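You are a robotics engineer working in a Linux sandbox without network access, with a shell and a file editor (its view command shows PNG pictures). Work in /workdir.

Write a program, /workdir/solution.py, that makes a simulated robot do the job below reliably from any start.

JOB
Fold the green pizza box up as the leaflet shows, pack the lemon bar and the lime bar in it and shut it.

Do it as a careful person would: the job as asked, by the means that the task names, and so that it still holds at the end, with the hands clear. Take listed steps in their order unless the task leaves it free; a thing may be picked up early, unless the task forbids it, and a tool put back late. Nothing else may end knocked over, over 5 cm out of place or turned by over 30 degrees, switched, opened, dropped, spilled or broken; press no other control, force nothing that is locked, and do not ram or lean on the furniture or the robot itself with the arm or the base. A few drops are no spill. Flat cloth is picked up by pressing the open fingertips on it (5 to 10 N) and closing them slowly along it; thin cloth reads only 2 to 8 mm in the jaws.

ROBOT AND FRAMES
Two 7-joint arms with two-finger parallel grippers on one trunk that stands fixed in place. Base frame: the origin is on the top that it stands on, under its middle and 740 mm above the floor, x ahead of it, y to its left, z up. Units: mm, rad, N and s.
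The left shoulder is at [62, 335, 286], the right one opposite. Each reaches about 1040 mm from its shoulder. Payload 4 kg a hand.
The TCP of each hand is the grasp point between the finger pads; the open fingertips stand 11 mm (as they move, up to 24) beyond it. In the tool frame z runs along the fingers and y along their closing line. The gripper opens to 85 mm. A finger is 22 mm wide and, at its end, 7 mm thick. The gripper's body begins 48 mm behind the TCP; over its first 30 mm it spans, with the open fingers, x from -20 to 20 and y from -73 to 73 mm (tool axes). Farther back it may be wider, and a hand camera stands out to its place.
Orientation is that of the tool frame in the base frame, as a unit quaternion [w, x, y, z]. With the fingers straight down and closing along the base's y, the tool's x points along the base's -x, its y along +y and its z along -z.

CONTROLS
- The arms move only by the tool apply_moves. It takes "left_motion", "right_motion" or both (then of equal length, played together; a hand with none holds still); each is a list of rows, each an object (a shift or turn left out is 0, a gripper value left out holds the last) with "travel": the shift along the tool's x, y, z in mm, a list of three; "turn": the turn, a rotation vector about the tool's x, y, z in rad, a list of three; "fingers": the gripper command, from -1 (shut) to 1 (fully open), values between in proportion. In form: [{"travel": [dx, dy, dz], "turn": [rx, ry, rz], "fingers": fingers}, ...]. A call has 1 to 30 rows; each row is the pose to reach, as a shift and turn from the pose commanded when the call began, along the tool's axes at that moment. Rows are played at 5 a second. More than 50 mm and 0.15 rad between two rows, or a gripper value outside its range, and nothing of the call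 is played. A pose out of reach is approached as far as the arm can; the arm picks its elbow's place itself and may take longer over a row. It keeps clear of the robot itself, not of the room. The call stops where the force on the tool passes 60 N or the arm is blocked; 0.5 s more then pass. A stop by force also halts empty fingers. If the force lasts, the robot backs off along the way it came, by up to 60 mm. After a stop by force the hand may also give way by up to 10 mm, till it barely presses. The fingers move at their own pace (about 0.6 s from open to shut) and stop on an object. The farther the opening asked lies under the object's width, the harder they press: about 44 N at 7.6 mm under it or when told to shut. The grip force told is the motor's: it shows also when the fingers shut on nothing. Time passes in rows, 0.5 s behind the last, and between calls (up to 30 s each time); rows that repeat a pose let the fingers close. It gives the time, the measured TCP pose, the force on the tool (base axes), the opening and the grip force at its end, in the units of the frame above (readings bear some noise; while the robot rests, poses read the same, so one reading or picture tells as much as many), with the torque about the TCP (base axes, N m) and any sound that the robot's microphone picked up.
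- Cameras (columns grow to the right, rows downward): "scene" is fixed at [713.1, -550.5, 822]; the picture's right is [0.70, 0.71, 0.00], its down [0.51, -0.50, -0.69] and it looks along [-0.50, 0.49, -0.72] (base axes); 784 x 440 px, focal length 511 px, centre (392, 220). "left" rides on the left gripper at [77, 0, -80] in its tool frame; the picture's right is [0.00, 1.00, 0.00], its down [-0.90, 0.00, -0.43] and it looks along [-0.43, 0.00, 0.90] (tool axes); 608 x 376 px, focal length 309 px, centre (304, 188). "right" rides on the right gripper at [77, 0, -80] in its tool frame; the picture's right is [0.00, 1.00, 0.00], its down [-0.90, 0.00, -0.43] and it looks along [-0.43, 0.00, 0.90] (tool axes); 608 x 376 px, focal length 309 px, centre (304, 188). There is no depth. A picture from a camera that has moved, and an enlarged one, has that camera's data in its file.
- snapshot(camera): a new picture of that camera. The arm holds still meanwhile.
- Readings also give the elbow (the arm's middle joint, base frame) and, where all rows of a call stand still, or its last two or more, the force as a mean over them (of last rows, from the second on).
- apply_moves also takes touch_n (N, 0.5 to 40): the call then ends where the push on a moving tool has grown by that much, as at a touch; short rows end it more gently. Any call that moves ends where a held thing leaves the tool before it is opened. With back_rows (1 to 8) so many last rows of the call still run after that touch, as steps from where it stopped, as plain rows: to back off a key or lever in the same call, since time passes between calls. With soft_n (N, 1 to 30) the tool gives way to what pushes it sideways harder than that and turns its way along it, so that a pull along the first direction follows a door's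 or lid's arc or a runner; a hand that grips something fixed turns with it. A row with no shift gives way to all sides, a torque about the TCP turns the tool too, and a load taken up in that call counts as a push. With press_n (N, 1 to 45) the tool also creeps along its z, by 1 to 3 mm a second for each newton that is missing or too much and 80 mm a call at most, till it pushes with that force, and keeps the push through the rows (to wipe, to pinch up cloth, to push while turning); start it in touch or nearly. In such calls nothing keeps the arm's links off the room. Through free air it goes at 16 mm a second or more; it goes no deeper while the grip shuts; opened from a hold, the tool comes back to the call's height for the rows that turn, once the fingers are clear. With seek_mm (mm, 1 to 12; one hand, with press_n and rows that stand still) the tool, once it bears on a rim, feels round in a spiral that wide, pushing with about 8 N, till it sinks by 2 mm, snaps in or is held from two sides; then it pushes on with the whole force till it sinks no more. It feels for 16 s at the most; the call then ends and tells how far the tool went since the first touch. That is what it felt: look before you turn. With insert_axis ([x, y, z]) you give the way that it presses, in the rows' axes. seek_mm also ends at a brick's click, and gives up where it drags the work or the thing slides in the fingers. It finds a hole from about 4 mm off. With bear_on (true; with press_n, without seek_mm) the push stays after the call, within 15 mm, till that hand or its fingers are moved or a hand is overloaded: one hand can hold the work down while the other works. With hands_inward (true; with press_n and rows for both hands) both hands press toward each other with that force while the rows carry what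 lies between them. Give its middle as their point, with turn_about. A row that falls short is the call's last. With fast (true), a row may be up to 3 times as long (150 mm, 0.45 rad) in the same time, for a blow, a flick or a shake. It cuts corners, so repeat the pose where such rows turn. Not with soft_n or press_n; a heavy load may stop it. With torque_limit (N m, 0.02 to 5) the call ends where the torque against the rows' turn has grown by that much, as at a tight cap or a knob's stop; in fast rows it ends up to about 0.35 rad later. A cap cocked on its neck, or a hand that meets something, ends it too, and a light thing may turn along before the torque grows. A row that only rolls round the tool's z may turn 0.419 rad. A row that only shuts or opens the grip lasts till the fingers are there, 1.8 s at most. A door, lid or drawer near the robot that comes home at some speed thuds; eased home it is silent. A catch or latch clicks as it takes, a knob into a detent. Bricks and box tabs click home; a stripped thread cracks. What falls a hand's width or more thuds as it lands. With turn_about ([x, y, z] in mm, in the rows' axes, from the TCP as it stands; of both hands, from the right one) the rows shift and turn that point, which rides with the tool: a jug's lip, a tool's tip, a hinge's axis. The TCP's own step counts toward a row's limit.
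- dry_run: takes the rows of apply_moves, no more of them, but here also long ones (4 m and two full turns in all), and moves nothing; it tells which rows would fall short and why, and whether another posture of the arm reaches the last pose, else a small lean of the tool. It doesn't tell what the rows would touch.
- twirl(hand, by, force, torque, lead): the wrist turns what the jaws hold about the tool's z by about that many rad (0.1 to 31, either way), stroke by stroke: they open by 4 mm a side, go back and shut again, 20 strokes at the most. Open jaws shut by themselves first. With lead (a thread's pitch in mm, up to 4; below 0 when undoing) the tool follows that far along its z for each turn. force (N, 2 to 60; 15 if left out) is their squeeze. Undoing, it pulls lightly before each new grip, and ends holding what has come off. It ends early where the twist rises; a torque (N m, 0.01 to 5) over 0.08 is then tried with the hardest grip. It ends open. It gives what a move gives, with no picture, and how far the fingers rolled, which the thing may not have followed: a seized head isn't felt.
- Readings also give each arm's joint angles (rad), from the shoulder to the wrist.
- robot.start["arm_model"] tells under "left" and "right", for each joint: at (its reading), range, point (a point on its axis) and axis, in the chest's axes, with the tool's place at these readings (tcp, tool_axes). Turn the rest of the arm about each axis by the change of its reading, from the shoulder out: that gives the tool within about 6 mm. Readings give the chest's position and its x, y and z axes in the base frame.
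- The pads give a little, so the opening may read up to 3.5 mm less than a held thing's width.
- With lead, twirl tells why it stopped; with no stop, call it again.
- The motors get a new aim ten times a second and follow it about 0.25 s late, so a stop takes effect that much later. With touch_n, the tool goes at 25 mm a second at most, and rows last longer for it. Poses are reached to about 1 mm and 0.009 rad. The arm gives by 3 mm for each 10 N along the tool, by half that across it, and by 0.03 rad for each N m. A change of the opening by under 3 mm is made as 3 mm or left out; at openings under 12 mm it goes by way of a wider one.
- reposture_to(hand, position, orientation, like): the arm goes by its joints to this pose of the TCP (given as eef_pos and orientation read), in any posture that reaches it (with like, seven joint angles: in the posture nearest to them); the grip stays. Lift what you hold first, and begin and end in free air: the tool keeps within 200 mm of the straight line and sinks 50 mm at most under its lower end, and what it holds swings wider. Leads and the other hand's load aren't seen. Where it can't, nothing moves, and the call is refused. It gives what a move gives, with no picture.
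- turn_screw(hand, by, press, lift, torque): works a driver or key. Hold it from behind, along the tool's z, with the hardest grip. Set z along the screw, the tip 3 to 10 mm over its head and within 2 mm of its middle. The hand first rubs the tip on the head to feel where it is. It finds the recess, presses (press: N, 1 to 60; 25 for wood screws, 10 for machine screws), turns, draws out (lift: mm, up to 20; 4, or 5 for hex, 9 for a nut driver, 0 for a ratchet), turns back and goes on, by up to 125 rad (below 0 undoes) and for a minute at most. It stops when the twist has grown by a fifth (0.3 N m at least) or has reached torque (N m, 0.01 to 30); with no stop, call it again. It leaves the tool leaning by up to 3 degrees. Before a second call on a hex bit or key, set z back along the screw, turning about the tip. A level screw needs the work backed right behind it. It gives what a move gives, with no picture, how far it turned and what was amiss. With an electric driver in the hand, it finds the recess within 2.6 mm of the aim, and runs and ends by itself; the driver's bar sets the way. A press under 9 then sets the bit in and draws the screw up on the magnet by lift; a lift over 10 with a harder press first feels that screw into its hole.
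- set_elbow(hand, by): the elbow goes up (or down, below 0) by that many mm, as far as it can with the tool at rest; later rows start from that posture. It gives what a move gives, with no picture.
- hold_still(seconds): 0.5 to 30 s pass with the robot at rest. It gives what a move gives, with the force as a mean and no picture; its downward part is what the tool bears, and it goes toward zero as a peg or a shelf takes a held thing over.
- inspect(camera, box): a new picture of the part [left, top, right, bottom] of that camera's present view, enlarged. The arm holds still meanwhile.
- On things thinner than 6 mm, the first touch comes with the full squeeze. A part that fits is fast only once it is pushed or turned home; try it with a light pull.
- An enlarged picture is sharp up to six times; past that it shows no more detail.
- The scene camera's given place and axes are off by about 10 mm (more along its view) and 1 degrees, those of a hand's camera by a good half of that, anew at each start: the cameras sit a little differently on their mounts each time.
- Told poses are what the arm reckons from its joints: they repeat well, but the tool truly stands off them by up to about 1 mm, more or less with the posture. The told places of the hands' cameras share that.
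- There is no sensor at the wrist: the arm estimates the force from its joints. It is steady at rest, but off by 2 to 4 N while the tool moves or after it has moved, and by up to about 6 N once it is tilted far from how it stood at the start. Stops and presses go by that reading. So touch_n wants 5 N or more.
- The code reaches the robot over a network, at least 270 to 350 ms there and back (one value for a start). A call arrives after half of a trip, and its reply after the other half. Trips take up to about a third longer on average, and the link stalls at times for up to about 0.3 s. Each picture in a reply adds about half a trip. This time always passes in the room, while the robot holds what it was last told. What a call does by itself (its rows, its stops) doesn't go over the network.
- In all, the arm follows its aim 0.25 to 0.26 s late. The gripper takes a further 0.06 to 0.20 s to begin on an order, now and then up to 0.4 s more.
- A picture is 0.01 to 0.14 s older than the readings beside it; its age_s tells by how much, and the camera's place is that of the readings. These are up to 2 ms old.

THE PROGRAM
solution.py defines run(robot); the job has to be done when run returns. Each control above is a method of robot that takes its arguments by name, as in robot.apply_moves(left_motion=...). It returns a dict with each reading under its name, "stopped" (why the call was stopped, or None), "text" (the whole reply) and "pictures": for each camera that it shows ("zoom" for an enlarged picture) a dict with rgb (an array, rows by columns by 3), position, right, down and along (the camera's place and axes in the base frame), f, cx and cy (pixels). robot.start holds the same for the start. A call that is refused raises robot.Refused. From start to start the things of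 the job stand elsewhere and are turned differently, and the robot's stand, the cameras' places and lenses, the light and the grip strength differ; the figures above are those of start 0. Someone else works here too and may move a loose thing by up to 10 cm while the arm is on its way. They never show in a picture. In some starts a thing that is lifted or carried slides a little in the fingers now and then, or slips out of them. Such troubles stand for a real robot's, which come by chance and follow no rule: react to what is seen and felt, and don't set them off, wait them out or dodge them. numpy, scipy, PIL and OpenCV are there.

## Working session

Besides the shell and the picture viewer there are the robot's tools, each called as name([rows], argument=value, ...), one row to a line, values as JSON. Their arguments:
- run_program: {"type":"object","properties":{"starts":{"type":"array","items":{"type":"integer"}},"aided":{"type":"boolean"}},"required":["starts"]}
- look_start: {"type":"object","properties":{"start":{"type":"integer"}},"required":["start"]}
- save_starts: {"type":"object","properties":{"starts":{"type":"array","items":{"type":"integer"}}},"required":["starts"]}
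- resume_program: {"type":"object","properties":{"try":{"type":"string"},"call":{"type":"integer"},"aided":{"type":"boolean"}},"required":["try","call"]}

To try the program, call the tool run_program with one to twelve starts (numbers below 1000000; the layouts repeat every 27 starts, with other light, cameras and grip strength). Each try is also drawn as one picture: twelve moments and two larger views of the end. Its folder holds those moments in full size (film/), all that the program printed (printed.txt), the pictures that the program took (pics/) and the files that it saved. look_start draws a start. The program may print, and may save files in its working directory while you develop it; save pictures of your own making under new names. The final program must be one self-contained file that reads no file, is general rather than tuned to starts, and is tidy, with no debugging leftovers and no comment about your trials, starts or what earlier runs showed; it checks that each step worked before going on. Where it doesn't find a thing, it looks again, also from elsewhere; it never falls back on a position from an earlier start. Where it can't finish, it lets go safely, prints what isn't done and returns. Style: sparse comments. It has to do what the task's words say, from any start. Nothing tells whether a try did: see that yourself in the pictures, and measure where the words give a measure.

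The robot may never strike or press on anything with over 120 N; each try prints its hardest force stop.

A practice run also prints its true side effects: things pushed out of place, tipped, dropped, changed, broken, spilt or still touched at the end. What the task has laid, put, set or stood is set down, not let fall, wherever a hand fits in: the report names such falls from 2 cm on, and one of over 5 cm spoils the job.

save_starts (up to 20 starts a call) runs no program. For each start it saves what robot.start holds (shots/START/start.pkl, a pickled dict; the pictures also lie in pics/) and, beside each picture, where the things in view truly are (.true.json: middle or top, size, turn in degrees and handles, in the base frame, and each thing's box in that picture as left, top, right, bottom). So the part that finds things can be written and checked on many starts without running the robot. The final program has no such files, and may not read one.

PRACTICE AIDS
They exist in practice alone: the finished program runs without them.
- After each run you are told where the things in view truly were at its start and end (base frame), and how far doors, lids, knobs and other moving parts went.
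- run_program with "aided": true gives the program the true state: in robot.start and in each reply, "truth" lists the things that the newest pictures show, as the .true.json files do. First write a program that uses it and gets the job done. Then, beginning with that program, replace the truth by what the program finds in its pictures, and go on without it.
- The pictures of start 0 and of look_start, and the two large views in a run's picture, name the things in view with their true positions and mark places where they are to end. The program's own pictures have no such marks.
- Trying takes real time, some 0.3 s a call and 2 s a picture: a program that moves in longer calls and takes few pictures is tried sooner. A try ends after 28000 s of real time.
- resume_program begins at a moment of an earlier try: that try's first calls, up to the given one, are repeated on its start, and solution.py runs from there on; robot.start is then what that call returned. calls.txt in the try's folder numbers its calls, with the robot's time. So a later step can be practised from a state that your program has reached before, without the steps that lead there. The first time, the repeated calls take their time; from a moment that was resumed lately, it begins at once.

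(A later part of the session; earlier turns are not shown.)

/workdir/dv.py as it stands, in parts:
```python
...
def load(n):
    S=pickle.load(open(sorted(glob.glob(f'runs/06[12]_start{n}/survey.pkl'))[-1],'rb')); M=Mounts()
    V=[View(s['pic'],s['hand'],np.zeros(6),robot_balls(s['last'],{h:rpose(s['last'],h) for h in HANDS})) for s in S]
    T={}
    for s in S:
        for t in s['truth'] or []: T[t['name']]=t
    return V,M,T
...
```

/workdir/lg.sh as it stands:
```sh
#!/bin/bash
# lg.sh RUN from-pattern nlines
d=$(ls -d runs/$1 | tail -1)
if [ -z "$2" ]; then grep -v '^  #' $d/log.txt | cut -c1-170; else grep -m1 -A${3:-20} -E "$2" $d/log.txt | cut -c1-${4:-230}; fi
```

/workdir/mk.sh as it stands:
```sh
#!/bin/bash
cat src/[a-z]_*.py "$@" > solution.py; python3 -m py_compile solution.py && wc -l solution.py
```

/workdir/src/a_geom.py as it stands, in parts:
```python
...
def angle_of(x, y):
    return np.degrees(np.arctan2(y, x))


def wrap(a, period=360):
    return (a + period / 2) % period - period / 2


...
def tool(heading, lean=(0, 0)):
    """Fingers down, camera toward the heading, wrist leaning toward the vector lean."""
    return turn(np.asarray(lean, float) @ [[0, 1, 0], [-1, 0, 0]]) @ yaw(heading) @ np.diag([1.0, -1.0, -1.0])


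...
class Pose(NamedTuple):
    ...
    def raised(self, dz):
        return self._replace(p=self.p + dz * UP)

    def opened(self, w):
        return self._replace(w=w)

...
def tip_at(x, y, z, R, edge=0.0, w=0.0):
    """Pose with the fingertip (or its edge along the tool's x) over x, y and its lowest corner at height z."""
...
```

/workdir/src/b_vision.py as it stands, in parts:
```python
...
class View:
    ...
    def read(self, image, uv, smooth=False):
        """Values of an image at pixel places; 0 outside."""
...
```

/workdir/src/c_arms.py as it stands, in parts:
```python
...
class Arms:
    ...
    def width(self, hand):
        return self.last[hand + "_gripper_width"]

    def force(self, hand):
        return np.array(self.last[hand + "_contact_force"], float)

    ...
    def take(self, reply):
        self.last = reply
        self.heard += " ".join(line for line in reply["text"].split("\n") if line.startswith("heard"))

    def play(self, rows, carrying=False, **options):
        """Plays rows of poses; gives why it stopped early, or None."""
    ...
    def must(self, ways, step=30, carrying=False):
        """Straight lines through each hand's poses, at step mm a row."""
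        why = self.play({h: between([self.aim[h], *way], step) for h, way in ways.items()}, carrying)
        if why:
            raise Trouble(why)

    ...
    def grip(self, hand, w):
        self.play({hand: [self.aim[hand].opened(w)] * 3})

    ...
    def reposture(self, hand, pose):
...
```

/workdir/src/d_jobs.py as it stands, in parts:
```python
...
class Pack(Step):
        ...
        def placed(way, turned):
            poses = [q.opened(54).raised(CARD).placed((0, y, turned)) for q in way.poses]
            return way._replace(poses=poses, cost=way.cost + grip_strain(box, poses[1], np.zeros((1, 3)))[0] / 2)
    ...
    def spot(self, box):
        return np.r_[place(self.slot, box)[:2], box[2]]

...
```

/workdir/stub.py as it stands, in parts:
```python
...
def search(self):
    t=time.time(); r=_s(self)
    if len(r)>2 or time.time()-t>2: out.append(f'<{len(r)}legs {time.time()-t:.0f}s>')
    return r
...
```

run_program(starts=[0,9], aided=true)

```text
start 0: the program ran to its end; ended at 455 s after 228 calls; force stops 0; side effects: lemon bar broken; picture: runs/070_start0/film.png
truly, at the start (base frame, mm): green pizza box middle [149.0, -112.0, 2.0], turned -168.0 degrees; lemon bar middle [288.0, 205.0, 10.0], turned -160.0 degrees; green pizza box inside top [150.0, -113.0, 3.0], turned -168.0 degrees; lime bar middle [45.0, 204.0, 10.0], turned -53.0 degrees; green pizza box left side middle [249.0, -91.0, 2.0], turned to -0.0 degrees (shut 90.0, open 0.0); green pizza box left back ear middle [271.0, -195.0, 2.0], turned to 0.0 degrees (shut 90.0, open 0.0); green pizza box left front ear middle [228.0, 14.0, 2.0], turned to -0.0 degrees (shut 90.0, open 0.0); green pizza box left lid wing middle [282.0, -301.0, 2.0],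 turned to 0.0 degrees (shut 90.0, open 0.0); green pizza box back wall middle [171.0, -217.0, 2.0], turned to -0.0 degrees (shut 90.0, open 0.0); green pizza box front wall middle [128.0, -6.0, 2.0], turned to -0.0 degrees (shut 90.0, open 0.0); green pizza box wall top middle [122.0, 22.0, 2.0], turned to -0.0 degrees (shut 90.0, open 0.0); green pizza box inner wall middle [116.0, 50.0, 2.0], turned to 0.0 degrees (shut 90.0, open 0.0); green pizza box lid middle [192.0, -317.0, 2.0], turned to 0.0 degrees (shut 90.0, open 0.0); green lolly mould middle [590.0, 784.0, 39.0], turned 0.0 degrees
truly, at the end (base frame, mm): green pizza box middle [149.0, -112.0, 2.0], turned -168.0 degrees; lemon bar middle [285.0, 215.0, 10.0], turned -159.0 degrees; green pizza box inside top [150.0, -113.0, 3.0], turned -168.0 degrees; lime bar middle [45.0, 204.0, 10.0], turned -53.0 degrees; green pizza box left front ear middle [228.0, 14.0, 2.0], turned to -0.0 degrees (shut 90.0, open 0.0); green pizza box inner wall middle [116.0, 50.0, 2.0], turned to 0.0 degrees (shut 90.0, open 0.0); green pizza box wall top middle [122.0, 22.0, 2.0], turned to -0.0 degrees (shut 90.0, open 0.0); green pizza box front wall middle [128.0, -6.0, 2.0], turned to -0.0 degrees (shut 90.0, open 0.0); green pizza box left side middle [249.0, -91.0, 2.0], turned to -0.0 degrees (shut 90.0, open 0.0); green pizza box right front ear middle [28.0, -27.0, 2.0], turned to -0.0 degrees (shut 90.0, open 0.0); green pizza box left back ear middle [271.0, -195.0, 2.0], turned to 0.0 degrees (shut 90.0, open 0.0); green pizza box right side middle [49.0, -132.0, 2.0], turned to -0.0 degrees (shut 90.0, open 0.0); green lolly mould middle [590.0, 784.0, 39.0], turned 0.0 degrees
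truly, parts that move: green pizza box left side turns from 90 (shut) to 0 (open) degrees: -0 at the start, -0 to -0 on the way, -0 at the end; green pizza box left back ear turns from 90 (shut) to 0 (open) degrees: 0 at the start, 0 to 0 on the way, 0 at the end; green pizza box left front ear turns from 90 (shut) to 0 (open) degrees: -0 at the start, -0 to -0 on the way, -0 at the end; green pizza box left lid wing turns from 90 (shut) to 0 (open) degrees: 0 at the start, 0 to 0 on the way, 0 at the end; green pizza box back wall turns from 90 (shut) to 0 (open) degrees: -0 at the start, -0 to -0 on the way, -0 at the end; green pizza box front wall turns from 90 (shut) to 0 (open) degrees: -0 at the start, -0 to -0 on the way, -0 at the end; green pizza box wall top turns from 90 (shut) to 0 (open) degrees: -0 at the start, -0 to -0 on the way, -0 at the end; green pizza box inner wall turns from 90 (shut) to 0 (open) degrees: 0 at the start, 0 to 0 on the way, 0 at the end
fine 60.0/0.0 60.0/0.1 57.3/0.1 57.3/0.0 57.3/0.1 54.0/0.1 54.0/0.1 54.0/0.0
ramp 47.7/0.8! 44.7/1.8 42.9/3.4 45.3/1.2 44.7/2.3! 44.7/1.1 44.4/1.8 44.1/1.6>DENT44.1/1.5 42.9/0.1!>DENT42.9/0.5 38.4/1.0!>DENT38.1/0.9 34.8/3.5 35.7/0.6>DENT35.7/0.1
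ramp2 32.1/3.2 32.1/2.9 31.5/1.2!>DENT31.5/1.1 29.7/3.3 29.7/2.7 29.7/2.0 29.1/3.4 29.1/2.1>DENT29.1/1.1 27.3/4.1 25.5/3.6 28.5/8.3! 23.7/0.0!>DENT26.7/1.1
near 25.2/2.2 25.5/3.2! 25.5/2.3 25.2/1.9 25.5/2.8! 25.5/2.3 25.5/1.5 25.2/2.0 25.5/1.5 25.2/2.5 25.5/1.4 25.2/2.1
one 24.9/2.6 24.9/2.8 24.3/3.7 24.0/4.4 24.9/3.1 24.0/5.1 24.9/2.9 24.3/3.9 24.9/3.4! 24.3/3.7 24.0/4.7 24.3/4.1
steps 28.5/0.0,25.5/0.4!,22.8/3.9 28.5/0.1,25.2/0.0!,22.5/3.2 28.5/0.1,23.7/2.2,22.8/4.7!>DENT22.5/1.5 24.3/0.8,21.9/2.3,19.5/7.2 24.3/0.1,21.9/2.3,20.1/6.7 24.3/0.1,21.9/1.9,20.1/7.0 24.3/0.1,21.9/2.0,20.1/6.6 24.3/0.2,21.9/1.9,20.1/6.7 24.3/0.0,21.9/2.7,19.5/7.2 24.3/0.1,21.9/1.8,20.1/6.8

start 9: the program ran to its end; ended at 441 s after 228 calls; force stops 0; side effects: lemon bar broken; picture: runs/070_start9/film.png
truly, at the start (base frame, mm): green pizza box middle [155.0, -154.0, 2.0], turned 168.0 degrees; lemon bar middle [247.0, 161.0, 10.0], turned -146.0 degrees; green pizza box inside top [155.0, -156.0, 3.0], turned 168.0 degrees; lime bar middle [40.0, 167.0, 10.0], turned 72.0 degrees; green pizza box left side middle [255.0, -176.0, 2.0], turned to -0.0 degrees (shut 90.0, open 0.0); green pizza box left back ear middle [232.0, -281.0, 2.0], turned to 0.0 degrees (shut 90.0, open 0.0); green pizza box left front ear middle [278.0, -71.0, 2.0], turned to -0.0 degrees (shut 90.0, open 0.0); green pizza box left lid wing middle [199.0, -382.0, 2.0], turned to 0.0 degrees (shut 90.0, open 0.0); green pizza box inner wall middle [191.0, 6.0, 2.0], turned to 0.0 degrees (shut 90.0, open 0.0); green pizza box wall top middle [184.0, -21.0, 2.0], turned to -0.0 degrees (shut 90.0, open 0.0); green pizza box front wall middle [178.0, -50.0, 2.0], turned to -0.0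 degrees (shut 90.0, open 0.0); green pizza box back wall middle [132.0, -259.0, 2.0], turned to -0.0 degrees (shut 90.0, open 0.0)
truly, at the end (base frame, mm): green pizza box middle [155.0, -154.0, 2.0], turned 168.0 degrees; lemon bar middle [245.0, 166.0, 10.0], turned -146.0 degrees; green pizza box inside top [155.0, -156.0, 3.0], turned 168.0 degrees; lime bar middle [40.0, 167.0, 10.0], turned 72.0 degrees; green pizza box inner wall middle [191.0, 6.0, 2.0], turned to 0.0 degrees (shut 90.0, open 0.0); green pizza box wall top middle [184.0, -21.0, 2.0], turned to -0.0 degrees (shut 90.0, open 0.0); green pizza box front wall middle [178.0, -50.0, 2.0], turned to -0.0 degrees (shut 90.0, open 0.0); green pizza box left front ear middle [278.0, -71.0, 2.0], turned to -0.0 degrees (shut 90.0, open 0.0); green pizza box right front ear middle [79.0, -27.0, 2.0], turned to -0.0 degrees (shut 90.0, open 0.0); green pizza box left side middle [255.0, -176.0, 2.0], turned to -0.0 degrees (shut 90.0, open 0.0); green pizza box right side middle [55.0, -132.0, 2.0], turned to -0.0 degrees (shut 90.0, open 0.0)
truly, parts that move: green pizza box left side turns from 90 (shut) to 0 (open) degrees: -0 at the start, -0 to -0 on the way, -0 at the end; green pizza box left back ear turns from 90 (shut) to 0 (open) degrees: 0 at the start, 0 to 0 on the way, 0 at the end; green pizza box left front ear turns from 90 (shut) to 0 (open) degrees: -0 at the start, -0 to -0 on the way, -0 at the end; green pizza box left lid wing turns from 90 (shut) to 0 (open) degrees: 0 at the start, 0 to 0 on the way, 0 at the end; green pizza box inner wall turns from 90 (shut) to 0 (open) degrees: 0 at the start, 0 to 0 on the way, 0 at the end; green pizza box wall top turns from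 90 (shut) to 0 (open) degrees: -0 at the start, -0 to -0 on the way, -0 at the end; green pizza box front wall turns from 90 (shut) to 0 (open) degrees: -0 at the start, -0 to -0 on the way, -0 at the end; green pizza box back wall turns from 90 (shut) to 0 (open) degrees: -0 at the start, -0 to -0 on the way, -0 at the end
fine 60.1/0.0 60.1/0.1 57.2/0.1 57.2/0.0 57.2/0.0 54.1/0.0 54.1/0.1 54.1/0.1
near 45.5/0.4! 47.3/1.4! 45.2/0.0!>DENT45.2/0.9 43.9/0.6!>DENT43.9/0.1 40.0/0.8! 39.5/1.6 39.5/1.8! 39.5/1.7 40.8/0.6! 39.5/1.4 38.7/2.0 39.5/1.1
one 38.5/2.1>DENT38.5/1.5 37.7/3.2 38.0/2.6 37.2/3.5 37.7/2.5! 37.2/2.0 37.2/2.1 37.7/1.0! 37.2/1.1 36.9/1.9 36.4/2.1 37.2/2.0
ramp 37.7/5.4! 37.7/1.0 37.7/1.5 37.7/0.5! 37.2/1.4 35.9/2.5 37.2/1.8>DENT37.2/1.3 35.1/2.9 35.6/3.1 35.9/3.0 35.6/2.4 35.9/1.9
ramp2 35.9/1.7 37.2/0.7! 33.5/3.0 35.9/1.4 34.1/3.5 34.3/2.4 35.9/1.6!>DENT35.9/0.8 33.5/3.7 34.3/3.8! 33.3/2.8 33.5/2.9 33.3/2.1
steps 37.2/0.3,34.8/2.4!,32.5/3.4! 37.2/0.6,34.8/1.2!,32.5/4.0! 36.9/0.0,34.1/1.2,32.8/3.5!>DENT31.2/2.3 35.1/0.3,32.5/1.5!,31.7/6.1! 34.8/0.3,31.7/2.2,29.6/4.7 34.8/0.5,33.5/3.6!,29.6/3.8 34.8/0.4,33.3/3.7!,29.9/4.0 35.1/0.5,32.8/0.9!,29.9/3.7 35.1/0.5,32.8/1.3!,29.9/3.5 35.1/0.6,32.5/4.2!,29.6/4.2
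```

```bash
cd /workdir; for d in runs/06[3-9]_*; do [ -f $d/log.txt ] && python3 - $d <<'E'
import re,sys
L=open(sys.argv[1]+'/log.txt').read().split('\n'); out=[]; cur=None
for l in L:
    if l.startswith('CARRY'): cur=[l.split()[1][:3],l.split()[2][0]]; out.append(cur); hand=cur[1]
    elif l.startswith(('DO','DRAG')): cur=None
    elif cur is not None:
        m=re.search(r'\|'+hand+r'\*\d+ p\(\S+ \S+ (\S+)\) w(\d+)/(\d+)',l)
        if m and 25<int(m[2])<50 and int(m[1])<36 and len(cur)<9 and cur[-1]!='^': cur.append(f'{m[2]}/{m[3]}'+'!'*('held thing' in l))
        elif m and len(cur)>2 and cur[-1]!='^': cur.append('^')
if out: print(sys.argv[1][5:], ' ; '.join(' '.join(c[:1]+c[2:]).replace(' ^','') for c in out))
E
done | head -c 5000; ls runs | tail -42 | tr '\n' ' '
```

```text
063_start0 lem 42/4
063_start41 lim 42/4
067_start0 lem 40/6 ; lem 42/4 ; lem 41/2! 41/1 ; lem 41/1 ; lem 42/0! 42/0 ; lem 40/0 ; lem 41/1 ; lem 41/1
067_start15 lim 43/4
067_start21 lem 40/6 ; lem 41/1! 41/1 ; lem 41/0 ; lem 40/2 ; lem 41/1 ; lem 40/1
067_start38 lem 43/3 ; lem 42/4 ; lem 41/2 ; lim 43/3
067_start4 lim 41/6 ; lem 40/7 ; lim 42/4 ; lem 42/1! 42/1
067_start41 lim 42/4 ; lem ; lim 41/2 ; lim 42/4 ; lem 42/4
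069_start0 lem 48/1 45/2 43/4 ; lem 49/1 45/2 42/4 ; lim 48/0 45/2 42/3 ; lim 48/1 45/2 43/0! 42/1 39/3 ; lim 48/0 45/0 42/1 39/3
069_start17 lem 48/0 45/1 43/2 41/6 ; lim 49/0 46/1 43/3 ; lem 49/0 46/2 43/3 ; lem 48/1 45/1 43/3 41/5
069_start21 lem 48/0 44/2 42/4 ; lem 48/0 44/2 42/4 ; lim 49/0 44/3 41/6
069_start8 lem 48/1 45/2 42/4 ; lim 48/1 45/2 42/4
069_start9 lem 48/1 44/2 43/3 ; lim 48/1 46/0! 46/1 43/0! 43/0 39/4
061_start2 061_start21 061_start38 061_start41 061_start47 061_start5 061_start50 061_start7 062_start1 062_start10 062_start16 062_start18 062_start2 062_start24 062_start3 062_start4 062_start6 063_start0 063_start15 063_start38 063_start4 063_start41 064_start38 065_start38 066_start38 067_start0 067_start15 067_start21 067_start38 067_start4 067_start41 068_start4 069_start0 069_start17 069_start2 069_start21 069_start23 069_start7 069_start8 069_start9 070_start0 070_start9 
```

```bash
cd /workdir; cat > x3.py <<'E'

def run(robot):
    A=Arms(robot); T={t['name']:t for t in robot.start['truth']}; t=T['lemon bar']; spot=np.r_[t['centre'][:2],wrap(t['yaw']-90,180)]
    h='right'; b=angle_of(spot[0]-62,spot[1]+335); spot[2]=b+wrap(spot[2]-b,180)
    q=tip_at(0,0,0,tool(0),w=48).opened(66).placed(spot)
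    A.reposture(h,q.raised(220)); A.must({h:[q.raised(30),q.raised(5)]},25)
    def st(r=None): return f"{A.width(h):.1f}/{A.last[h+'_gripper_force']:.1f}"+('!' if A.last['stopped'] else '')
    def go(poses): 
        n=len(A.heard); s=[]; take=A.take
        def tk(r): take(r); s.append(bool(r['stopped']))
        A.take=tk; A.play({h:poses}); A.take=take; return st()+'*'*sum(s)
    o=[]
    if spot[0]>260 or spot[0]<200:
        D=11 if spot[0]>260 else 7; w0,w1=(51,43.5) if D==11 else (50,44.5)
        for k in range(16):
            go([q.raised(4).opened(w0)]*2)
            a=go([q.raised(z).opened(w0) for z in np.linspace(2,-D,5)]); F=A.force(h)[2]
            b=go([q.raised(-D).opened(w1)]*3)
            c=go([q.raised(z).opened(w1) for z in np.linspace(-D,-D/2,6)])
            d=go([q.raised(z).opened(w1) for z in np.linspace(-D/2,2,8)])
            e=go([q.raised(z).opened(w1) for z in (8,14,8,4)])
            o.append(f'[F{F:.0f} {a} {b} {c} {d} {e}]' if k<3 else f'{b},{d}')
    else:
        for k in range(22):
            go([q.raised(5).opened(52)]*2); a=go([q.raised(5).opened(46.3)]*3)
            if k%5==0: A.must({h:[q.raised(60).opened(46.3)]},40); A.must({h:[q.raised(60).opened(46.3)._replace(p=q.p+[80,0,60]),q.raised(60).opened(46.3)]},48); a+='^'+st()+str([t['centre'] for t in A.last.get('truth',[]) if t['name']=='lemon bar']); A.must({h:[q.raised(5).opened(46.3)]},20)
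            o.append(a)
    print(' '.join(o)); go([q.raised(5).opened(70)]*2); A.must({h:[q.raised(100).opened(70)]})
E
./mk.sh x3.py
```

```text
1990 solution.py
```

run_program(starts=[0,9,8], aided=true)

```text
start 0: the program ran to its end; ended at 213 s after 108 calls; force stops 0; side effects: lemon bar broken; picture: runs/071_start0/film.png
truly, at the start (base frame, mm): green pizza box middle [149.0, -112.0, 2.0], turned -168.0 degrees; lemon bar middle [288.0, 205.0, 10.0], turned -160.0 degrees; green pizza box inside top [150.0, -113.0, 3.0], turned -168.0 degrees; lime bar middle [45.0, 204.0, 10.0], turned -53.0 degrees; green pizza box left side middle [249.0, -91.0, 2.0], turned to -0.0 degrees (shut 90.0, open 0.0); green pizza box left back ear middle [271.0, -195.0, 2.0], turned to 0.0 degrees (shut 90.0, open 0.0); green pizza box left front ear middle [228.0, 14.0, 2.0], turned to -0.0 degrees (shut 90.0, open 0.0); green pizza box left lid wing middle [282.0, -301.0, 2.0], turned to 0.0 degrees (shut 90.0, open 0.0); green pizza box back wall middle [171.0, -217.0, 2.0], turned to -0.0 degrees (shut 90.0, open 0.0); green pizza box front wall middle [128.0, -6.0, 2.0], turned to -0.0 degrees (shut 90.0, open 0.0); green pizza box wall top middle [122.0, 22.0, 2.0], turned to -0.0 degrees (shut 90.0, open 0.0); green pizza box inner wall middle [116.0, 50.0, 2.0], turned to 0.0 degrees (shut 90.0, open 0.0); green pizza box lid middle [192.0, -317.0, 2.0], turned to 0.0 degrees (shut 90.0, open 0.0); green lolly mould middle [590.0, 784.0, 39.0], turned 0.0 degrees
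truly, at the end (base frame, mm): green pizza box middle [149.0, -112.0, 2.0], turned -168.0 degrees; lemon bar middle [290.0, 198.0, 10.0], turned -160.0 degrees; green pizza box inside top [150.0, -113.0, 3.0], turned -168.0 degrees; lime bar middle [45.0, 204.0, 10.0], turned -53.0 degrees; green pizza box left front ear middle [228.0, 14.0, 2.0], turned to -0.0 degrees (shut 90.0, open 0.0); green pizza box inner wall middle [116.0, 50.0, 2.0], turned to 0.0 degrees (shut 90.0, open 0.0); green pizza box wall top middle [122.0, 22.0, 2.0], turned to -0.0 degrees (shut 90.0, open 0.0); green pizza box front wall middle [128.0, -6.0, 2.0], turned to -0.0 degrees (shut 90.0, open 0.0); green pizza box left side middle [249.0, -91.0, 2.0], turned to -0.0 degrees (shut 90.0, open 0.0); green pizza box right front ear middle [28.0, -27.0, 2.0], turned to -0.0 degrees (shut 90.0, open 0.0); green pizza box left back ear middle [271.0, -195.0, 2.0], turned to 0.0 degrees (shut 90.0, open 0.0); green pizza box right side middle [49.0, -132.0, 2.0], turned to -0.0 degrees (shut 90.0, open 0.0); green lolly mould middle [590.0, 784.0, 39.0], turned 0.0 degrees
truly, parts that move: green pizza box left side turns from 90 (shut) to 0 (open) degrees: -0 at the start, -0 to -0 on the way, -0 at the end; green pizza box left back ear turns from 90 (shut) to 0 (open) degrees: 0 at the start, 0 to 0 on the way, 0 at the end; green pizza box left front ear turns from 90 (shut) to 0 (open) degrees: -0 at the start, -0 to -0 on the way, -0 at the end; green pizza box left lid wing turns from 90 (shut) to 0 (open) degrees: 0 at the start, 0 to 0 on the way, 0 at the end; green pizza box back wall turns from 90 (shut) to 0 (open) degrees: -0 at the start, -0 to -0 on the way, -0 at the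 end; green pizza box front wall turns from 90 (shut) to 0 (open) degrees: -0 at the start, -0 to -0 on the way, -0 at the end; green pizza box wall top turns from 90 (shut) to 0 (open) degrees: -0 at the start, -0 to -0 on the way, -0 at the end; green pizza box inner wall turns from 90 (shut) to 0 (open) degrees: 0 at the start, 0 to 0 on the way, 0 at the end
[F16 52.5/4.5 44.7/3.9* 44.1/2.2 43.5/1.0 43.5/0.7] [F16 51.9/4.7 43.5/6.0 42.9/4.5 42.3/1.0 42.3/1.0] [F15 51.9/3.1 44.1/7.6 43.2/4.8 42.3/0.9 42.3/0.9] 44.4/3.4*,44.1/0.7* 44.7/3.2,44.1/0.4 44.1/6.4,42.3/0.8 42.9/4.6,42.0/1.5 44.4/3.6*,43.5/0.4 44.7/7.8,42.9/0.7 42.0/5.3,41.1/2.3 44.1/4.0*,43.5/0.7 44.4/3.9,43.5/1.2* 44.4/3.5,43.5/1.7 44.4/5.8,43.2/0.7 44.1/6.9,42.9/0.7 43.5/8.8,42.0/1.3

start 9: the program ran to its end; ended at 113 s after 70 calls; force stops 0; side effects: none; picture: runs/071_start9/film.png
truly, at the start (base frame, mm): green pizza box middle [155.0, -154.0, 2.0], turned 168.0 degrees; lemon bar middle [247.0, 161.0, 10.0], turned -146.0 degrees; green pizza box inside top [155.0, -156.0, 3.0], turned 168.0 degrees; lime bar middle [40.0, 167.0, 10.0], turned 72.0 degrees; green pizza box left side middle [255.0, -176.0, 2.0], turned to -0.0 degrees (shut 90.0, open 0.0); green pizza box left back ear middle [232.0, -281.0, 2.0], turned to 0.0 degrees (shut 90.0, open 0.0); green pizza box left front ear middle [278.0, -71.0, 2.0], turned to -0.0 degrees (shut 90.0, open 0.0); green pizza box left lid wing middle [199.0, -382.0, 2.0], turned to 0.0 degrees (shut 90.0, open 0.0); green pizza box inner wall middle [191.0, 6.0, 2.0], turned to 0.0 degrees (shut 90.0, open 0.0); green pizza box wall top middle [184.0, -21.0, 2.0], turned to -0.0 degrees (shut 90.0, open 0.0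); green pizza box front wall middle [178.0, -50.0, 2.0], turned to -0.0 degrees (shut 90.0, open 0.0); green pizza box back wall middle [132.0, -259.0, 2.0], turned to -0.0 degrees (shut 90.0, open 0.0)
truly, at the end (base frame, mm): green pizza box middle [155.0, -154.0, 2.0], turned 168.0 degrees; lemon bar middle [248.0, 161.0, 10.0], turned -146.0 degrees; green pizza box inside top [155.0, -156.0, 3.0], turned 168.0 degrees; lime bar middle [40.0, 167.0, 10.0], turned 72.0 degrees; green pizza box inner wall middle [191.0, 6.0, 2.0], turned to 0.0 degrees (shut 90.0, open 0.0); green pizza box wall top middle [184.0, -21.0, 2.0], turned to -0.0 degrees (shut 90.0, open 0.0); green pizza box front wall middle [178.0, -50.0, 2.0], turned to -0.0 degrees (shut 90.0, open 0.0); green pizza box left front ear middle [278.0, -71.0, 2.0], turned to -0.0 degrees (shut 90.0, open 0.0); green pizza box right front ear middle [79.0, -27.0, 2.0], turned to -0.0 degrees (shut 90.0, open 0.0); green pizza box left side middle [255.0, -176.0, 2.0], turned to -0.0 degrees (shut 90.0, open 0.0); green pizza box right side middle [55.0, -132.0, 2.0], turned to -0.0 degrees (shut 90.0, open 0.0)
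truly, parts that move: green pizza box left side turns from 90 (shut) to 0 (open) degrees: -0 at the start, -0 to -0 on the way, -0 at the end; green pizza box left back ear turns from 90 (shut) to 0 (open) degrees: 0 at the start, 0 to 0 on the way, 0 at the end; green pizza box left front ear turns from 90 (shut) to 0 (open) degrees: -0 at the start, -0 to -0 on the way, -0 at the end; green pizza box left lid wing turns from 90 (shut) to 0 (open) degrees: 0 at the start, 0 to 0 on the way, 0 at the end; green pizza box inner wall turns from 90 (shut) to 0 (open) degrees: 0 at the start, 0 to 0 on the way, 0 at the end; green pizza box wall top turns from 90 (shut) to 0 (open) degrees: -0 at the start, -0 to -0 on the way, -0 at the end; green pizza box front wall turns from 90 (shut) to 0 (open) degrees: -0 at the start, -0 to -0 on the way, -0 at the end; green pizza box back wall turns from 90 (shut) to 0 (open) degrees: -0 at the start, -0 to -0 on the way, -0 at the end
46.8/0.9^46.3/0.9[[248.0, 161.0, 64.0]] 45.2/1.9* 46.3/0.7 47.3/0.5* 46.3/1.2 46.8/0.8^46.8/0.7[[248.0, 161.0, 62.0]] 46.0/1.0 46.8/1.1 46.8/0.7* 46.0/1.3 45.5/1.3^45.5/1.2[[248.0, 160.0, 64.0]] 45.2/1.8 46.8/0.8 46.0/0.6 46.3/1.1 46.8/1.0*^46.3/0.5[[248.0, 161.0, 65.0]] 43.9/1.7 46.3/1.1 46.8/0.7 46.0/1.6 46.8/0.9^46.3/0.9[[248.0, 160.0, 64.0]] 46.3/0.8*

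start 8: the program ran to its end; ended at 211 s after 105 calls; force stops 0; side effects: none; picture: runs/071_start8/film.png
truly, at the start (base frame, mm): green pizza box middle [216.0, -129.0, 2.0], turned -177.0 degrees; lemon bar middle [168.0, 221.0, 10.0], turned 142.0 degrees; green pizza box inside top [216.0, -131.0, 3.0], turned -177.0 degrees; lime bar middle [8.0, 149.0, 10.0], turned -79.0 degrees; green pizza box left front ear middle [313.0, -17.0, 2.0], turned to -0.0 degrees (shut 90.0, open 0.0); green pizza box left back ear middle [323.0, -231.0, 2.0], turned to 0.0 degrees (shut 90.0, open 0.0); green pizza box left side middle [318.0, -124.0, 2.0], turned to -0.0 degrees (shut 90.0, open 0.0); green pizza box left lid wing middle [317.0, -337.0, 2.0], turned to 0.0 degrees (shut 90.0, open 0.0); green pizza box inner wall middle [208.0, 36.0, 2.0], turned to 0.0 degrees (shut 90.0, open 0.0); green pizza box wall top middle [210.0, 7.0, 2.0], turned to -0.0 degrees (shut 90.0, open 0.0); green pizza box back wall middle [221.0, -236.0, 2.0], turned to -0.0 degrees (shut 90.0, open 0.0); green pizza box front wall middle [211.0, -22.0, 2.0], turned to -0.0 degrees (shut 90.0, open 0.0); green pizza box lid middle [226.0, -338.0, 2.0], turned to 0.0 degrees (shut 90.0, open 0.0); green pizza box lid flap middle [230.0, -435.0, 2.0], turned to 0.0 degrees (shut 90.0, open 0.0); green pizza box right back ear middle [119.0, -240.0, 2.0], turned to 0.0 degrees (shut 90.0, open 0.0)
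truly, at the end (base frame, mm): green pizza box middle [216.0, -129.0, 2.0], turned -177.0 degrees; lemon bar middle [161.0, 212.0, 10.0], turned 142.0 degrees; green pizza box inside top [216.0, -131.0, 3.0], turned -177.0 degrees; lime bar middle [8.0, 149.0, 10.0], turned -79.0 degrees; green pizza box inner wall middle [208.0, 36.0, 2.0], turned to 0.0 degrees (shut 90.0, open 0.0); green pizza box wall top middle [210.0, 7.0, 2.0], turned to -0.0 degrees (shut 90.0, open 0.0); green pizza box front wall middle [211.0, -22.0, 2.0], turned to -0.0 degrees (shut 90.0, open 0.0); green pizza box right front ear middle [109.0, -26.0, 2.0], turned to -0.0 degrees (shut 90.0, open 0.0); green pizza box left front ear middle [313.0, -17.0, 2.0], turned to -0.0 degrees (shut 90.0, open 0.0); green pizza box right side middle [114.0, -134.0, 2.0], turned to -0.0 degrees (shut 90.0, open 0.0); green pizza box left side middle [318.0, -124.0, 2.0], turned to -0.0 degrees (shut 90.0, open 0.0); loaf tin middle [-245.0, 230.0, 35.0], turned 96.0 degrees
truly, parts that move: green pizza box left front ear turns from 90 (shut) to 0 (open) degrees: -0 at the start, -0 to -0 on the way, -0 at the end; green pizza box left back ear turns from 90 (shut) to 0 (open) degrees: 0 at the start, 0 to 0 on the way, 0 at the end; green pizza box left side turns from 90 (shut) to 0 (open) degrees: -0 at the start, -0 to -0 on the way, -0 at the end; green pizza box left lid wing turns from 90 (shut) to 0 (open) degrees: 0 at the start, 0 to 0 on the way, 0 at the end; green pizza box inner wall turns from 90 (shut) to 0 (open) degrees: 0 at the start, 0 to 0 on the way, 0 at the end; green pizza box wall top turns from 90 (shut) to 0 (open) degrees: -0 at the start, -0 to -0 on the way,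 -0 at the end; green pizza box back wall turns from 90 (shut) to 0 (open) degrees: -0 at the start, -0 to -0 on the way, -0 at the end; green pizza box front wall turns from 90 (shut) to 0 (open) degrees: -0 at the start, -0 to -0 on the way, -0 at the end
[F12 51.3/2.2 44.8/1.7 44.3/1.9 44.3/1.8 44.3/2.0] [F10 51.6/2.8 44.8/3.0 44.3/2.3 44.3/1.1 44.3/1.2] [F10 51.3/2.3 44.8/1.9* 44.8/1.5 44.3/1.1 44.3/0.9] 45.1/2.6*,44.8/1.1 43.5/2.2*,43.5/1.8 44.0/6.0,42.9/2.3 45.1/2.8,44.3/1.0 44.3/3.3*,43.5/1.1 44.8/1.8,44.3/0.8 45.6/3.2,44.8/1.0* 44.8/4.5,43.5/1.5 45.1/3.9,44.3/1.2 45.9/2.3,43.2/1.7 42.9/4.8,42.1/2.4 44.8/4.1,43.5/1.3 44.0/2.3,43.5/0.7
```

```bash
cd /workdir; cat > x3.py <<'E'

def run(robot):
    A=Arms(robot); T={t['name']:t for t in robot.start['truth']}; t=T['lemon bar']; spot=np.r_[t['centre'][:2],wrap(t['yaw']-90,180)]
    h='right'; b=angle_of(spot[0]-62,spot[1]+335); spot[2]=b+wrap(spot[2]-b,180)
    q=tip_at(0,0,7,tool(0),w=48).opened(66).placed(spot)
    A.reposture(h,q.raised(220)); A.must({h:[q.raised(30),q]},25)
    w=46.3 if spot[0]>260 else 46.8 if spot[0]<200 else 45.6
    D=[]
    for k in range(100):
        A.grip(h,51); A.grip(h,w); D.append((A.width(h),A.last[h+'_gripper_force']))
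    D=np.array(D).reshape(5,20,2); np.set_printoptions(precision=1,suppress=True)
    print(w,'w min/mean/max',D[...,0].min(1),D[...,0].mean(1),D[...,0].max(1),'F',D[...,1].min(1),D[...,1].mean(1),D[...,1].max(1))
    A.grip(h,70); A.must({h:[q.raised(100).opened(70)]})
E
./mk.sh x3.py; python3 - <<'E'
import json,glob
S=set()
for f in glob.glob('/workdir/shots/*/pics/*scene.true.json'):
    d=json.load(open(f)); d=d if isinstance(d,list) else d.get('things',d)
    for t in d:
        if t['name'].endswith(' bar'): S.add((t['name'],tuple(t['size'])))
print(S)
E
```

```text
1975 solution.py
{('lime bar', (49.0, 109.0, 19.0)), ('lemon bar', (49.0, 109.0, 19.0))}
```

run_program(starts=[0,9,8], aided=true)

```text
start 0: the program ran to its end; ended at 351 s after 206 calls; force stops 0; side effects: none; picture: runs/072_start0/film.png
truly, at the start (base frame, mm): green pizza box middle [149.0, -112.0, 2.0], turned -168.0 degrees; lemon bar middle [288.0, 205.0, 10.0], turned -160.0 degrees; green pizza box inside top [150.0, -113.0, 3.0], turned -168.0 degrees; lime bar middle [45.0, 204.0, 10.0], turned -53.0 degrees; green pizza box left side middle [249.0, -91.0, 2.0], turned to -0.0 degrees (shut 90.0, open 0.0); green pizza box left back ear middle [271.0, -195.0, 2.0], turned to 0.0 degrees (shut 90.0, open 0.0); green pizza box left front ear middle [228.0, 14.0, 2.0], turned to -0.0 degrees (shut 90.0, open 0.0); green pizza box left lid wing middle [282.0, -301.0, 2.0], turned to 0.0 degrees (shut 90.0, open 0.0); green pizza box back wall middle [171.0, -217.0, 2.0], turned to -0.0 degrees (shut 90.0, open 0.0); green pizza box front wall middle [128.0, -6.0, 2.0], turned to -0.0 degrees (shut 90.0, open 0.0); green pizza box wall top middle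 [122.0, 22.0, 2.0], turned to -0.0 degrees (shut 90.0, open 0.0); green pizza box inner wall middle [116.0, 50.0, 2.0], turned to 0.0 degrees (shut 90.0, open 0.0); green pizza box lid middle [192.0, -317.0, 2.0], turned to 0.0 degrees (shut 90.0, open 0.0); green lolly mould middle [590.0, 784.0, 39.0], turned 0.0 degrees
truly, at the end (base frame, mm): green pizza box middle [149.0, -112.0, 2.0], turned -168.0 degrees; lemon bar middle [287.0, 205.0, 10.0], turned -160.0 degrees; green pizza box inside top [150.0, -113.0, 3.0], turned -168.0 degrees; lime bar middle [45.0, 204.0, 10.0], turned -53.0 degrees; green pizza box left front ear middle [228.0, 14.0, 2.0], turned to -0.0 degrees (shut 90.0, open 0.0); green pizza box inner wall middle [116.0, 50.0, 2.0], turned to 0.0 degrees (shut 90.0, open 0.0); green pizza box wall top middle [122.0, 22.0, 2.0], turned to -0.0 degrees (shut 90.0, open 0.0); green pizza box front wall middle [128.0, -6.0, 2.0], turned to -0.0 degrees (shut 90.0, open 0.0); green pizza box left side middle [249.0, -91.0, 2.0], turned to -0.0 degrees (shut 90.0, open 0.0); green pizza box right front ear middle [28.0, -27.0, 2.0], turned to -0.0 degrees (shut 90.0, open 0.0); green pizza box left back ear middle [271.0, -195.0, 2.0], turned to 0.0 degrees (shut 90.0, open 0.0); green pizza box right side middle [49.0, -132.0, 2.0], turned to -0.0 degrees (shut 90.0, open 0.0); green lolly mould middle [590.0, 784.0, 39.0], turned 0.0 degrees
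truly, parts that move: green pizza box left side turns from 90 (shut) to 0 (open) degrees: -0 at the start, -0 to -0 on the way, -0 at the end; green pizza box left back ear turns from 90 (shut) to 0 (open) degrees: 0 at the start, 0 to 0 on the way, 0 at the end; green pizza box left front ear turns from 90 (shut) to 0 (open) degrees: -0 at the start, -0 to -0 on the way, -0 at the end; green pizza box left lid wing turns from 90 (shut) to 0 (open) degrees: 0 at the start, 0 to 0 on the way, 0 at the end; green pizza box back wall turns from 90 (shut) to 0 (open) degrees: -0 at the start, -0 to -0 on the way, -0 at the end; green pizza box front wall turns from 90 (shut) to 0 (open) degrees: -0 at the start, -0 to -0 on the way, -0 at the end; green pizza box wall top turns from 90 (shut) to 0 (open) degrees: -0 at the start, -0 to -0 on the way, -0 at the end; green pizza box inner wall turns from 90 (shut) to 0 (open) degrees: 0 at the start, 0 to 0 on the way, 0 at the end
46.3 w min/mean/max [44.4 44.7 46.5 46.5 45.9] [46.6 46.7 46.8 46.8 46.7] [47.1 47.7 47.1 47.1 47.1] F [0.2 0.1 0.2 0.1 0.3] [0.8 0.8 0.8 0.8 0.9] [1.9 1.3 1.3 1.4 1.4]

start 9: the program ran to its end; ended at 393 s after 236 calls; force stops 0; side effects: none; picture: runs/072_start9/film.png
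truly, at the start (base frame, mm): green pizza box middle [155.0, -154.0, 2.0], turned 168.0 degrees; lemon bar middle [247.0, 161.0, 10.0], turned -146.0 degrees; green pizza box inside top [155.0, -156.0, 3.0], turned 168.0 degrees; lime bar middle [40.0, 167.0, 10.0], turned 72.0 degrees; green pizza box left side middle [255.0, -176.0, 2.0], turned to -0.0 degrees (shut 90.0, open 0.0); green pizza box left back ear middle [232.0, -281.0, 2.0], turned to 0.0 degrees (shut 90.0, open 0.0); green pizza box left front ear middle [278.0, -71.0, 2.0], turned to -0.0 degrees (shut 90.0, open 0.0); green pizza box left lid wing middle [199.0, -382.0, 2.0], turned to 0.0 degrees (shut 90.0, open 0.0); green pizza box inner wall middle [191.0, 6.0, 2.0], turned to 0.0 degrees (shut 90.0, open 0.0); green pizza box wall top middle [184.0, -21.0, 2.0], turned to -0.0 degrees (shut 90.0, open 0.0); green pizza box front wall middle [178.0, -50.0, 2.0], turned to -0.0 degrees (shut 90.0, open 0.0); green pizza box back wall middle [132.0, -259.0, 2.0], turned to -0.0 degrees (shut 90.0, open 0.0)
truly, at the end (base frame, mm): green pizza box middle [155.0, -154.0, 2.0], turned 168.0 degrees; lemon bar middle [244.0, 166.0, 10.0], turned -146.0 degrees; green pizza box inside top [155.0, -156.0, 3.0], turned 168.0 degrees; lime bar middle [40.0, 167.0, 10.0], turned 72.0 degrees; green pizza box inner wall middle [191.0, 6.0, 2.0], turned to 0.0 degrees (shut 90.0, open 0.0); green pizza box wall top middle [184.0, -21.0, 2.0], turned to -0.0 degrees (shut 90.0, open 0.0); green pizza box front wall middle [178.0, -50.0, 2.0], turned to -0.0 degrees (shut 90.0, open 0.0); green pizza box left front ear middle [278.0, -71.0, 2.0], turned to -0.0 degrees (shut 90.0, open 0.0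); green pizza box right front ear middle [79.0, -27.0, 2.0], turned to -0.0 degrees (shut 90.0, open 0.0); green pizza box left side middle [255.0, -176.0, 2.0], turned to -0.0 degrees (shut 90.0, open 0.0); green pizza box right side middle [55.0, -132.0, 2.0], turned to -0.0 degrees (shut 90.0, open 0.0)
truly, parts that move: green pizza box left side turns from 90 (shut) to 0 (open) degrees: -0 at the start, -0 to -0 on the way, -0 at the end; green pizza box left back ear turns from 90 (shut) to 0 (open) degrees: 0 at the start, 0 to 0 on the way, 0 at the end; green pizza box left front ear turns from 90 (shut) to 0 (open) degrees: -0 at the start, -0 to -0 on the way, -0 at the end; green pizza box left lid wing turns from 90 (shut) to 0 (open) degrees: 0 at the start, 0 to 0 on the way, 0 at the end; green pizza box inner wall turns from 90 (shut) to 0 (open) degrees: 0 at the start, 0 to 0 on the way, 0 at the end; green pizza box wall top turns from 90 (shut) to 0 (open) degrees: -0 at the start, -0 to -0 on the way, -0 at the end; green pizza box front wall turns from 90 (shut) to 0 (open) degrees: -0 at the start, -0 to -0 on the way, -0 at the end; green pizza box back wall turns from 90 (shut) to 0 (open) degrees: -0 at the start, -0 to -0 on the way, -0 at the end
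45.6 w min/mean/max [44.7 44.5 44.5 44.7 44.5] [45.6 45.5 45.5 45.7 45.8] [46.3 46.3 46.3 46.3 46.3] F [0.1 0.2 0.5 0.1 0. ] [1.1 1.  1.  0.9 0.9] [2.1 2.2 1.8 1.5 3.1]

start 8: the program ran to its end; ended at 352 s after 213 calls; force stops 0; side effects: none; picture: runs/072_start8/film.png
truly, at the start (base frame, mm): green pizza box middle [216.0, -129.0, 2.0], turned -177.0 degrees; lemon bar middle [168.0, 221.0, 10.0], turned 142.0 degrees; green pizza box inside top [216.0, -131.0, 3.0], turned -177.0 degrees; lime bar middle [8.0, 149.0, 10.0], turned -79.0 degrees; green pizza box left front ear middle [313.0, -17.0, 2.0], turned to -0.0 degrees (shut 90.0, open 0.0); green pizza box left back ear middle [323.0, -231.0, 2.0], turned to 0.0 degrees (shut 90.0, open 0.0); green pizza box left side middle [318.0, -124.0, 2.0], turned to -0.0 degrees (shut 90.0, open 0.0); green pizza box left lid wing middle [317.0, -337.0, 2.0], turned to 0.0 degrees (shut 90.0, open 0.0); green pizza box inner wall middle [208.0, 36.0, 2.0], turned to 0.0 degrees (shut 90.0, open 0.0); green pizza box wall top middle [210.0, 7.0, 2.0], turned to -0.0 degrees (shut 90.0, open 0.0); green pizza box back wall middle [221.0, -236.0, 2.0], turned to -0.0 degrees (shut 90.0, open 0.0); green pizza box front wall middle [211.0, -22.0, 2.0], turned to -0.0 degrees (shut 90.0, open 0.0); green pizza box lid middle [226.0, -338.0, 2.0], turned to 0.0 degrees (shut 90.0, open 0.0); green pizza box lid flap middle [230.0, -435.0, 2.0], turned to 0.0 degrees (shut 90.0, open 0.0); green pizza box right back ear middle [119.0, -240.0, 2.0], turned to 0.0 degrees (shut 90.0, open 0.0)
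truly, at the end (base frame, mm): green pizza box middle [216.0, -129.0, 2.0], turned -177.0 degrees; lemon bar middle [170.0, 224.0, 10.0], turned 142.0 degrees; green pizza box inside top [216.0, -131.0, 3.0], turned -177.0 degrees; lime bar middle [8.0, 149.0, 10.0], turned -79.0 degrees; green pizza box inner wall middle [208.0, 36.0, 2.0], turned to 0.0 degrees (shut 90.0, open 0.0); green pizza box wall top middle [210.0, 7.0, 2.0], turned to -0.0 degrees (shut 90.0, open 0.0); green pizza box front wall middle [211.0, -22.0, 2.0], turned to -0.0 degrees (shut 90.0, open 0.0); green pizza box right front ear middle [109.0, -26.0, 2.0], turned to -0.0 degrees (shut 90.0, open 0.0); green pizza box left front ear middle [313.0, -17.0, 2.0], turned to -0.0 degrees (shut 90.0, open 0.0); green pizza box right side middle [114.0, -134.0, 2.0], turned to -0.0 degrees (shut 90.0, open 0.0); green pizza box left side middle [318.0, -124.0, 2.0], turned to -0.0 degrees (shut 90.0, open 0.0); loaf tin middle [-245.0, 230.0, 35.0], turned 96.0 degrees
truly, parts that move: green pizza box left front ear turns from 90 (shut) to 0 (open) degrees: -0 at the start, -0 to -0 on the way, -0 at the end; green pizza box left back ear turns from 90 (shut) to 0 (open) degrees: 0 at the start, 0 to 0 on the way, 0 at the end; green pizza box left side turns from 90 (shut) to 0 (open) degrees: -0 at the start, -0 to -0 on the way, -0 at the end; green pizza box left lid wing turns from 90 (shut) to 0 (open) degrees: 0 at the start, 0 to 0 on the way, 0 at the end; green pizza box inner wall turns from 90 (shut) to 0 (open) degrees: 0 at the start, 0 to 0 on the way, 0 at the end; green pizza box wall top turns from 90 (shut) to 0 (open) degrees: -0 at the start, -0 to -0 on the way,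 -0 at the end; green pizza box back wall turns from 90 (shut) to 0 (open) degrees: -0 at the start, -0 to -0 on the way, -0 at the end; green pizza box front wall turns from 90 (shut) to 0 (open) degrees: -0 at the start, -0 to -0 on the way, -0 at the end
46.8 w min/mean/max [45.6 45.1 45.1 45.1 45.6] [46.8 46.4 46.5 46.6 46.6] [48.3 47.2 47.5 47.2 47.5] F [0.1 0.1 0.4 0.  0. ] [1.  1.1 1.1 1.1 0.9] [1.7 1.6 1.6 2.  1.6]
```

```bash
cd /workdir; ./lg.sh 069_start2 | grep -v '^  SEE' | grep -A40 -m1 'DO Lock' | grep -v '^  ~ [(c]' | cut -c1-150 | head -c 3000; ./lg.sh 069_start2 'DO Fold w- try0' 22 200 | sed -E 's/ apply//' 
```

```text
DO Lock try0 box(150 1 11) left:(-40 -76 74) h0 l(0 0)
SEE Lock  err([-1.2  1.8  0.5]) 
DO Fold w- try0 box(149 3 12) right:(-131 180 24) h180 l(0 0) left:(45 165 28) h45 l(13 -13)
SEE Fold w- w-=0 err([-0.3  0.1  0.2]) 
DO Fold w- try1 box(150 1 11) right:(-131 180 24) h180 l(0 0) left:(45 165 28) h-135 l(13 -13)
SEE Fold w- w-=-0 err([ 0.4 -0.8 -0.1]) 
DO Fold w+ try0 box(149 0 11) left:(131 185 25) h180 l(0 -19) right:(-47 215 29) h180 l(-18 0)
SEE Fold w+ w+=60 err([-1.2 -1.3 -0.2]) 
DO Fold w- try2 box(143 1 10) right:(-131 176 25) h180 l(0 -10) left:(45 165 29) h-45 l(13 -13)
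SEE Fold w- w-=1 err([ 0.7 -0.7 -0. ]) 
DRAG left (0 -78 43) h0 l(0 0) (145 1 10)->(150 0 -12) n5
DO Fold w- try3 box(150 1 -12) right:(-131 176 25) h180 l(0 -10) left:(43 212 29) h-45 l(7 -7)
SEE Fold w- w-=0 err([ 0.9 -0.6  0.1]) 
DO Fold w- try4 box(152 -2 -12) right:(-131 176 25) h180 l(0 -10) left:(44 215 28) h90 l(10 0)
SEE Fold w- w-=1 err([ 0.9 -0.4  0.2]) 
DO Fold w- try5 box(152 -1 -12) right:(-131 176 25) h-0 l(0 -10) left:(44 215 28) h-90 l(10 0)
TROUBLE folding up a wing does not work @do<h<advance<work
END real 864s
DO Fold w- try0 box(149 3 12) right:(-131 180 24) h180 l(0 0) left:(45 165 28) h45 l(13 -13)
  #209 489s |l*12 p(157 185 240) w0/33 F(-2 -1 1) |r F(-1 2 1) 
  #210 496s |l F(-2 -1 2) |r*30 p(196 6 170) w0/33 F(0 0 0) 
  #211 498s |l F(-2 -1 2) |r*5 p(151 18 144) w0/34 F(1 0 0) 
  #212 501s |l F(-2 -1 2) |r*9 p(-15 154 144) w0/33 F(0 2 1) 
  #213 502s |l*3 p(161 174 144) w0/33 F(-2 2 1) |r F(0 1 1) 
  ~ (150 1 12) sh0.88 d1.6 
  SEE  err([ 0.3 -0.1  0.5]) 
  #216 506s |l*7 p(162 170 26) w0/33 F(-3 1 17) |r F(0 1 1) 
  #217 508s |l*5 p(162 170 25) w0/33 F(-2 2 39) |r F(0 1 1) 
  ~ confirm [1.4 0.6 0.3] sh0.84 d1.6
  #220 511s |l F(-2 2 39) |r*7 p(56 166 27) w0/31 F(0 -3 10) 
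  #221 513s |l F(-2 1 40) |r*7 p(-15 151 24) w0/33 F(0 1 1) 
  #222 514s |l F(-2 1 39) |r*2 p(-7 153 24) w0/33 F(-7 1 0) 
  #223 515s |l F(-2 2 39) |r*1 p(-6 153 25) w0/32 F(-9 -1 1) 
  #224 516s |l F(-2 1 39) |r*1 p(-6 153 25) w0/33 F(-12 -2 2) 
  #225 519s |l F(-2 2 39) |r*7 p(-14 151 24) w0/33 F(0 1 1) 
  #226 524s |l F(-1 3 37) |r*18 p(39 162 56) w0/33 F(0 2 -1) 
  #227 530s hold_ |l F(-1 3 37) |r F(1 1 0) 
  #228 531s |l F(-1 3 38) |r*3 p(-5 154 59) w0/33 F(1 2 0) 
  #229 532s |l*4 p(161 171 133) w0/33 F(-2 0 0) |r*4 p(-4 153 144) w0/33 F(0 1 0) 
  ~ (150 1 11) sh0.88 d1.6 w-=0±1
SEE Fold w- w-=0 err([-0.3  0.1  0.2]) 
```

```bash
cd /workdir; ./lg.sh 069_start7 | grep -v '^  SEE' | grep -v '^  ~ [(c]' | cut -c1-130 | uniq -c | tail -22 | cut -c5- | head -c 2500; grep -B4 -m3 'out of reach @' runs/069_start7/log.txt | sed -E 's/ apply//' | cut -c1-260 | head -c 2500
```

```text
  1 ROOM box(100 -161 188) lemon(102 98 1) lime(68 199 27) table(-240 -744 240 408)
  1 DO Fold s- try0 box(100 -161 188) right:(-144 -4 25) h180 l(0 -10) left:(14 57 29) h-45 l(13 -13)
  1 SEE Fold s- s-=89 e--=-29 e-+=-28 err([-2.2  1.2  0.2]) 
  1 DRAG left (-76 0 43) h90 l(0 0) (92 -165 191)->(165 -132 228) n12
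  1 DO Fold s+ try0 box(164 -132 228) left:(144 -54 25) h0 l(0 -10) right:(-44 0 27) h180 l(0 0)
  1 SEE Fold s+ s+=56 e+-=-38 e++=-37 err([-1.1 -1.4  0.2]) s+:-30 e++:-20 e+-:-21
  1 DO Fold s+ try1 box(164 -133 227) left:(144 -54 25) h0 l(0 -10) right:(-44 0 27) h180 l(0 0)
  1 SEE Fold s+ s+=93 e+-=-35 e++=-34 err([-1.3 -1.1  0.1]) 
  1 DO Ear e-+ try0 box(164 -133 227) right:(-122 87 41) h135 l(-8 8) left:(0 -45 27) h0 l(0 0)
  1 STANDBACK False {'lemon'}
  1 SEE Ear e-+ e-+=90 err([-1.4 -0.8  0.1]) 
  1 DO Ear e+- try0 box(164 -134 227) left:(124 -82 40) h90 l(12 0) right:(-4 49 29) h135 l(-8 8)
  1 TROUBLE a pose was out of reach @play<must<go<perform<do
 15 TROUBLE a pose was out of reach @play<must<rise<let_go<review
  1 END real 431s
  #126 343s |l*24 p(99 -140 50) w0/29 F(-1 1 1) |r F(0 -1 31)  T: s+=82 e+-=156
  #127 347s hold_ |l F(0 1 1) |r F(0 -2 31) 
  #128 349s |l*5 p(41 -95 50) w0/29 F(-1 0 0) |r F(0 -1 32)  T: e+-=90
  #129 351s |l*8 p(56 -170 89) w0/30 F(-1 1 0) |r F(0 -1 31) left hand out of reach, approached as far as the arm can: row 6 (row 6: the arm would meet the other arm; short by 11.0 mm and 0.0 rad)
TROUBLE a pose was out of reach @play<must<go<perform<do
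  #130 352s |l*4 p(57 -170 91) w0/29 F(-1 1 0) |r*4 p(203 -163 48) w0/29 F(2 -2 1) left hand out of reach, approached as far as the arm can: row 1 (row 1: the arm would meet the other arm; short by 25.0 mm and 0.0 rad)
TROUBLE a pose was out of reach @play<must<rise<let_go<review
  #131 353s |l*3 p(56 -170 92) w0/29 F(-1 1 0) |r*3 p(203 -163 80) w0/30 F(0 -2 0) left hand out of reach, approached as far as the arm can: row 1 (row 1: the arm would meet the other arm; short by 25.0 mm and 0.0 rad)
TROUBLE a pose was out of reach @play<must<rise<let_go<review
```

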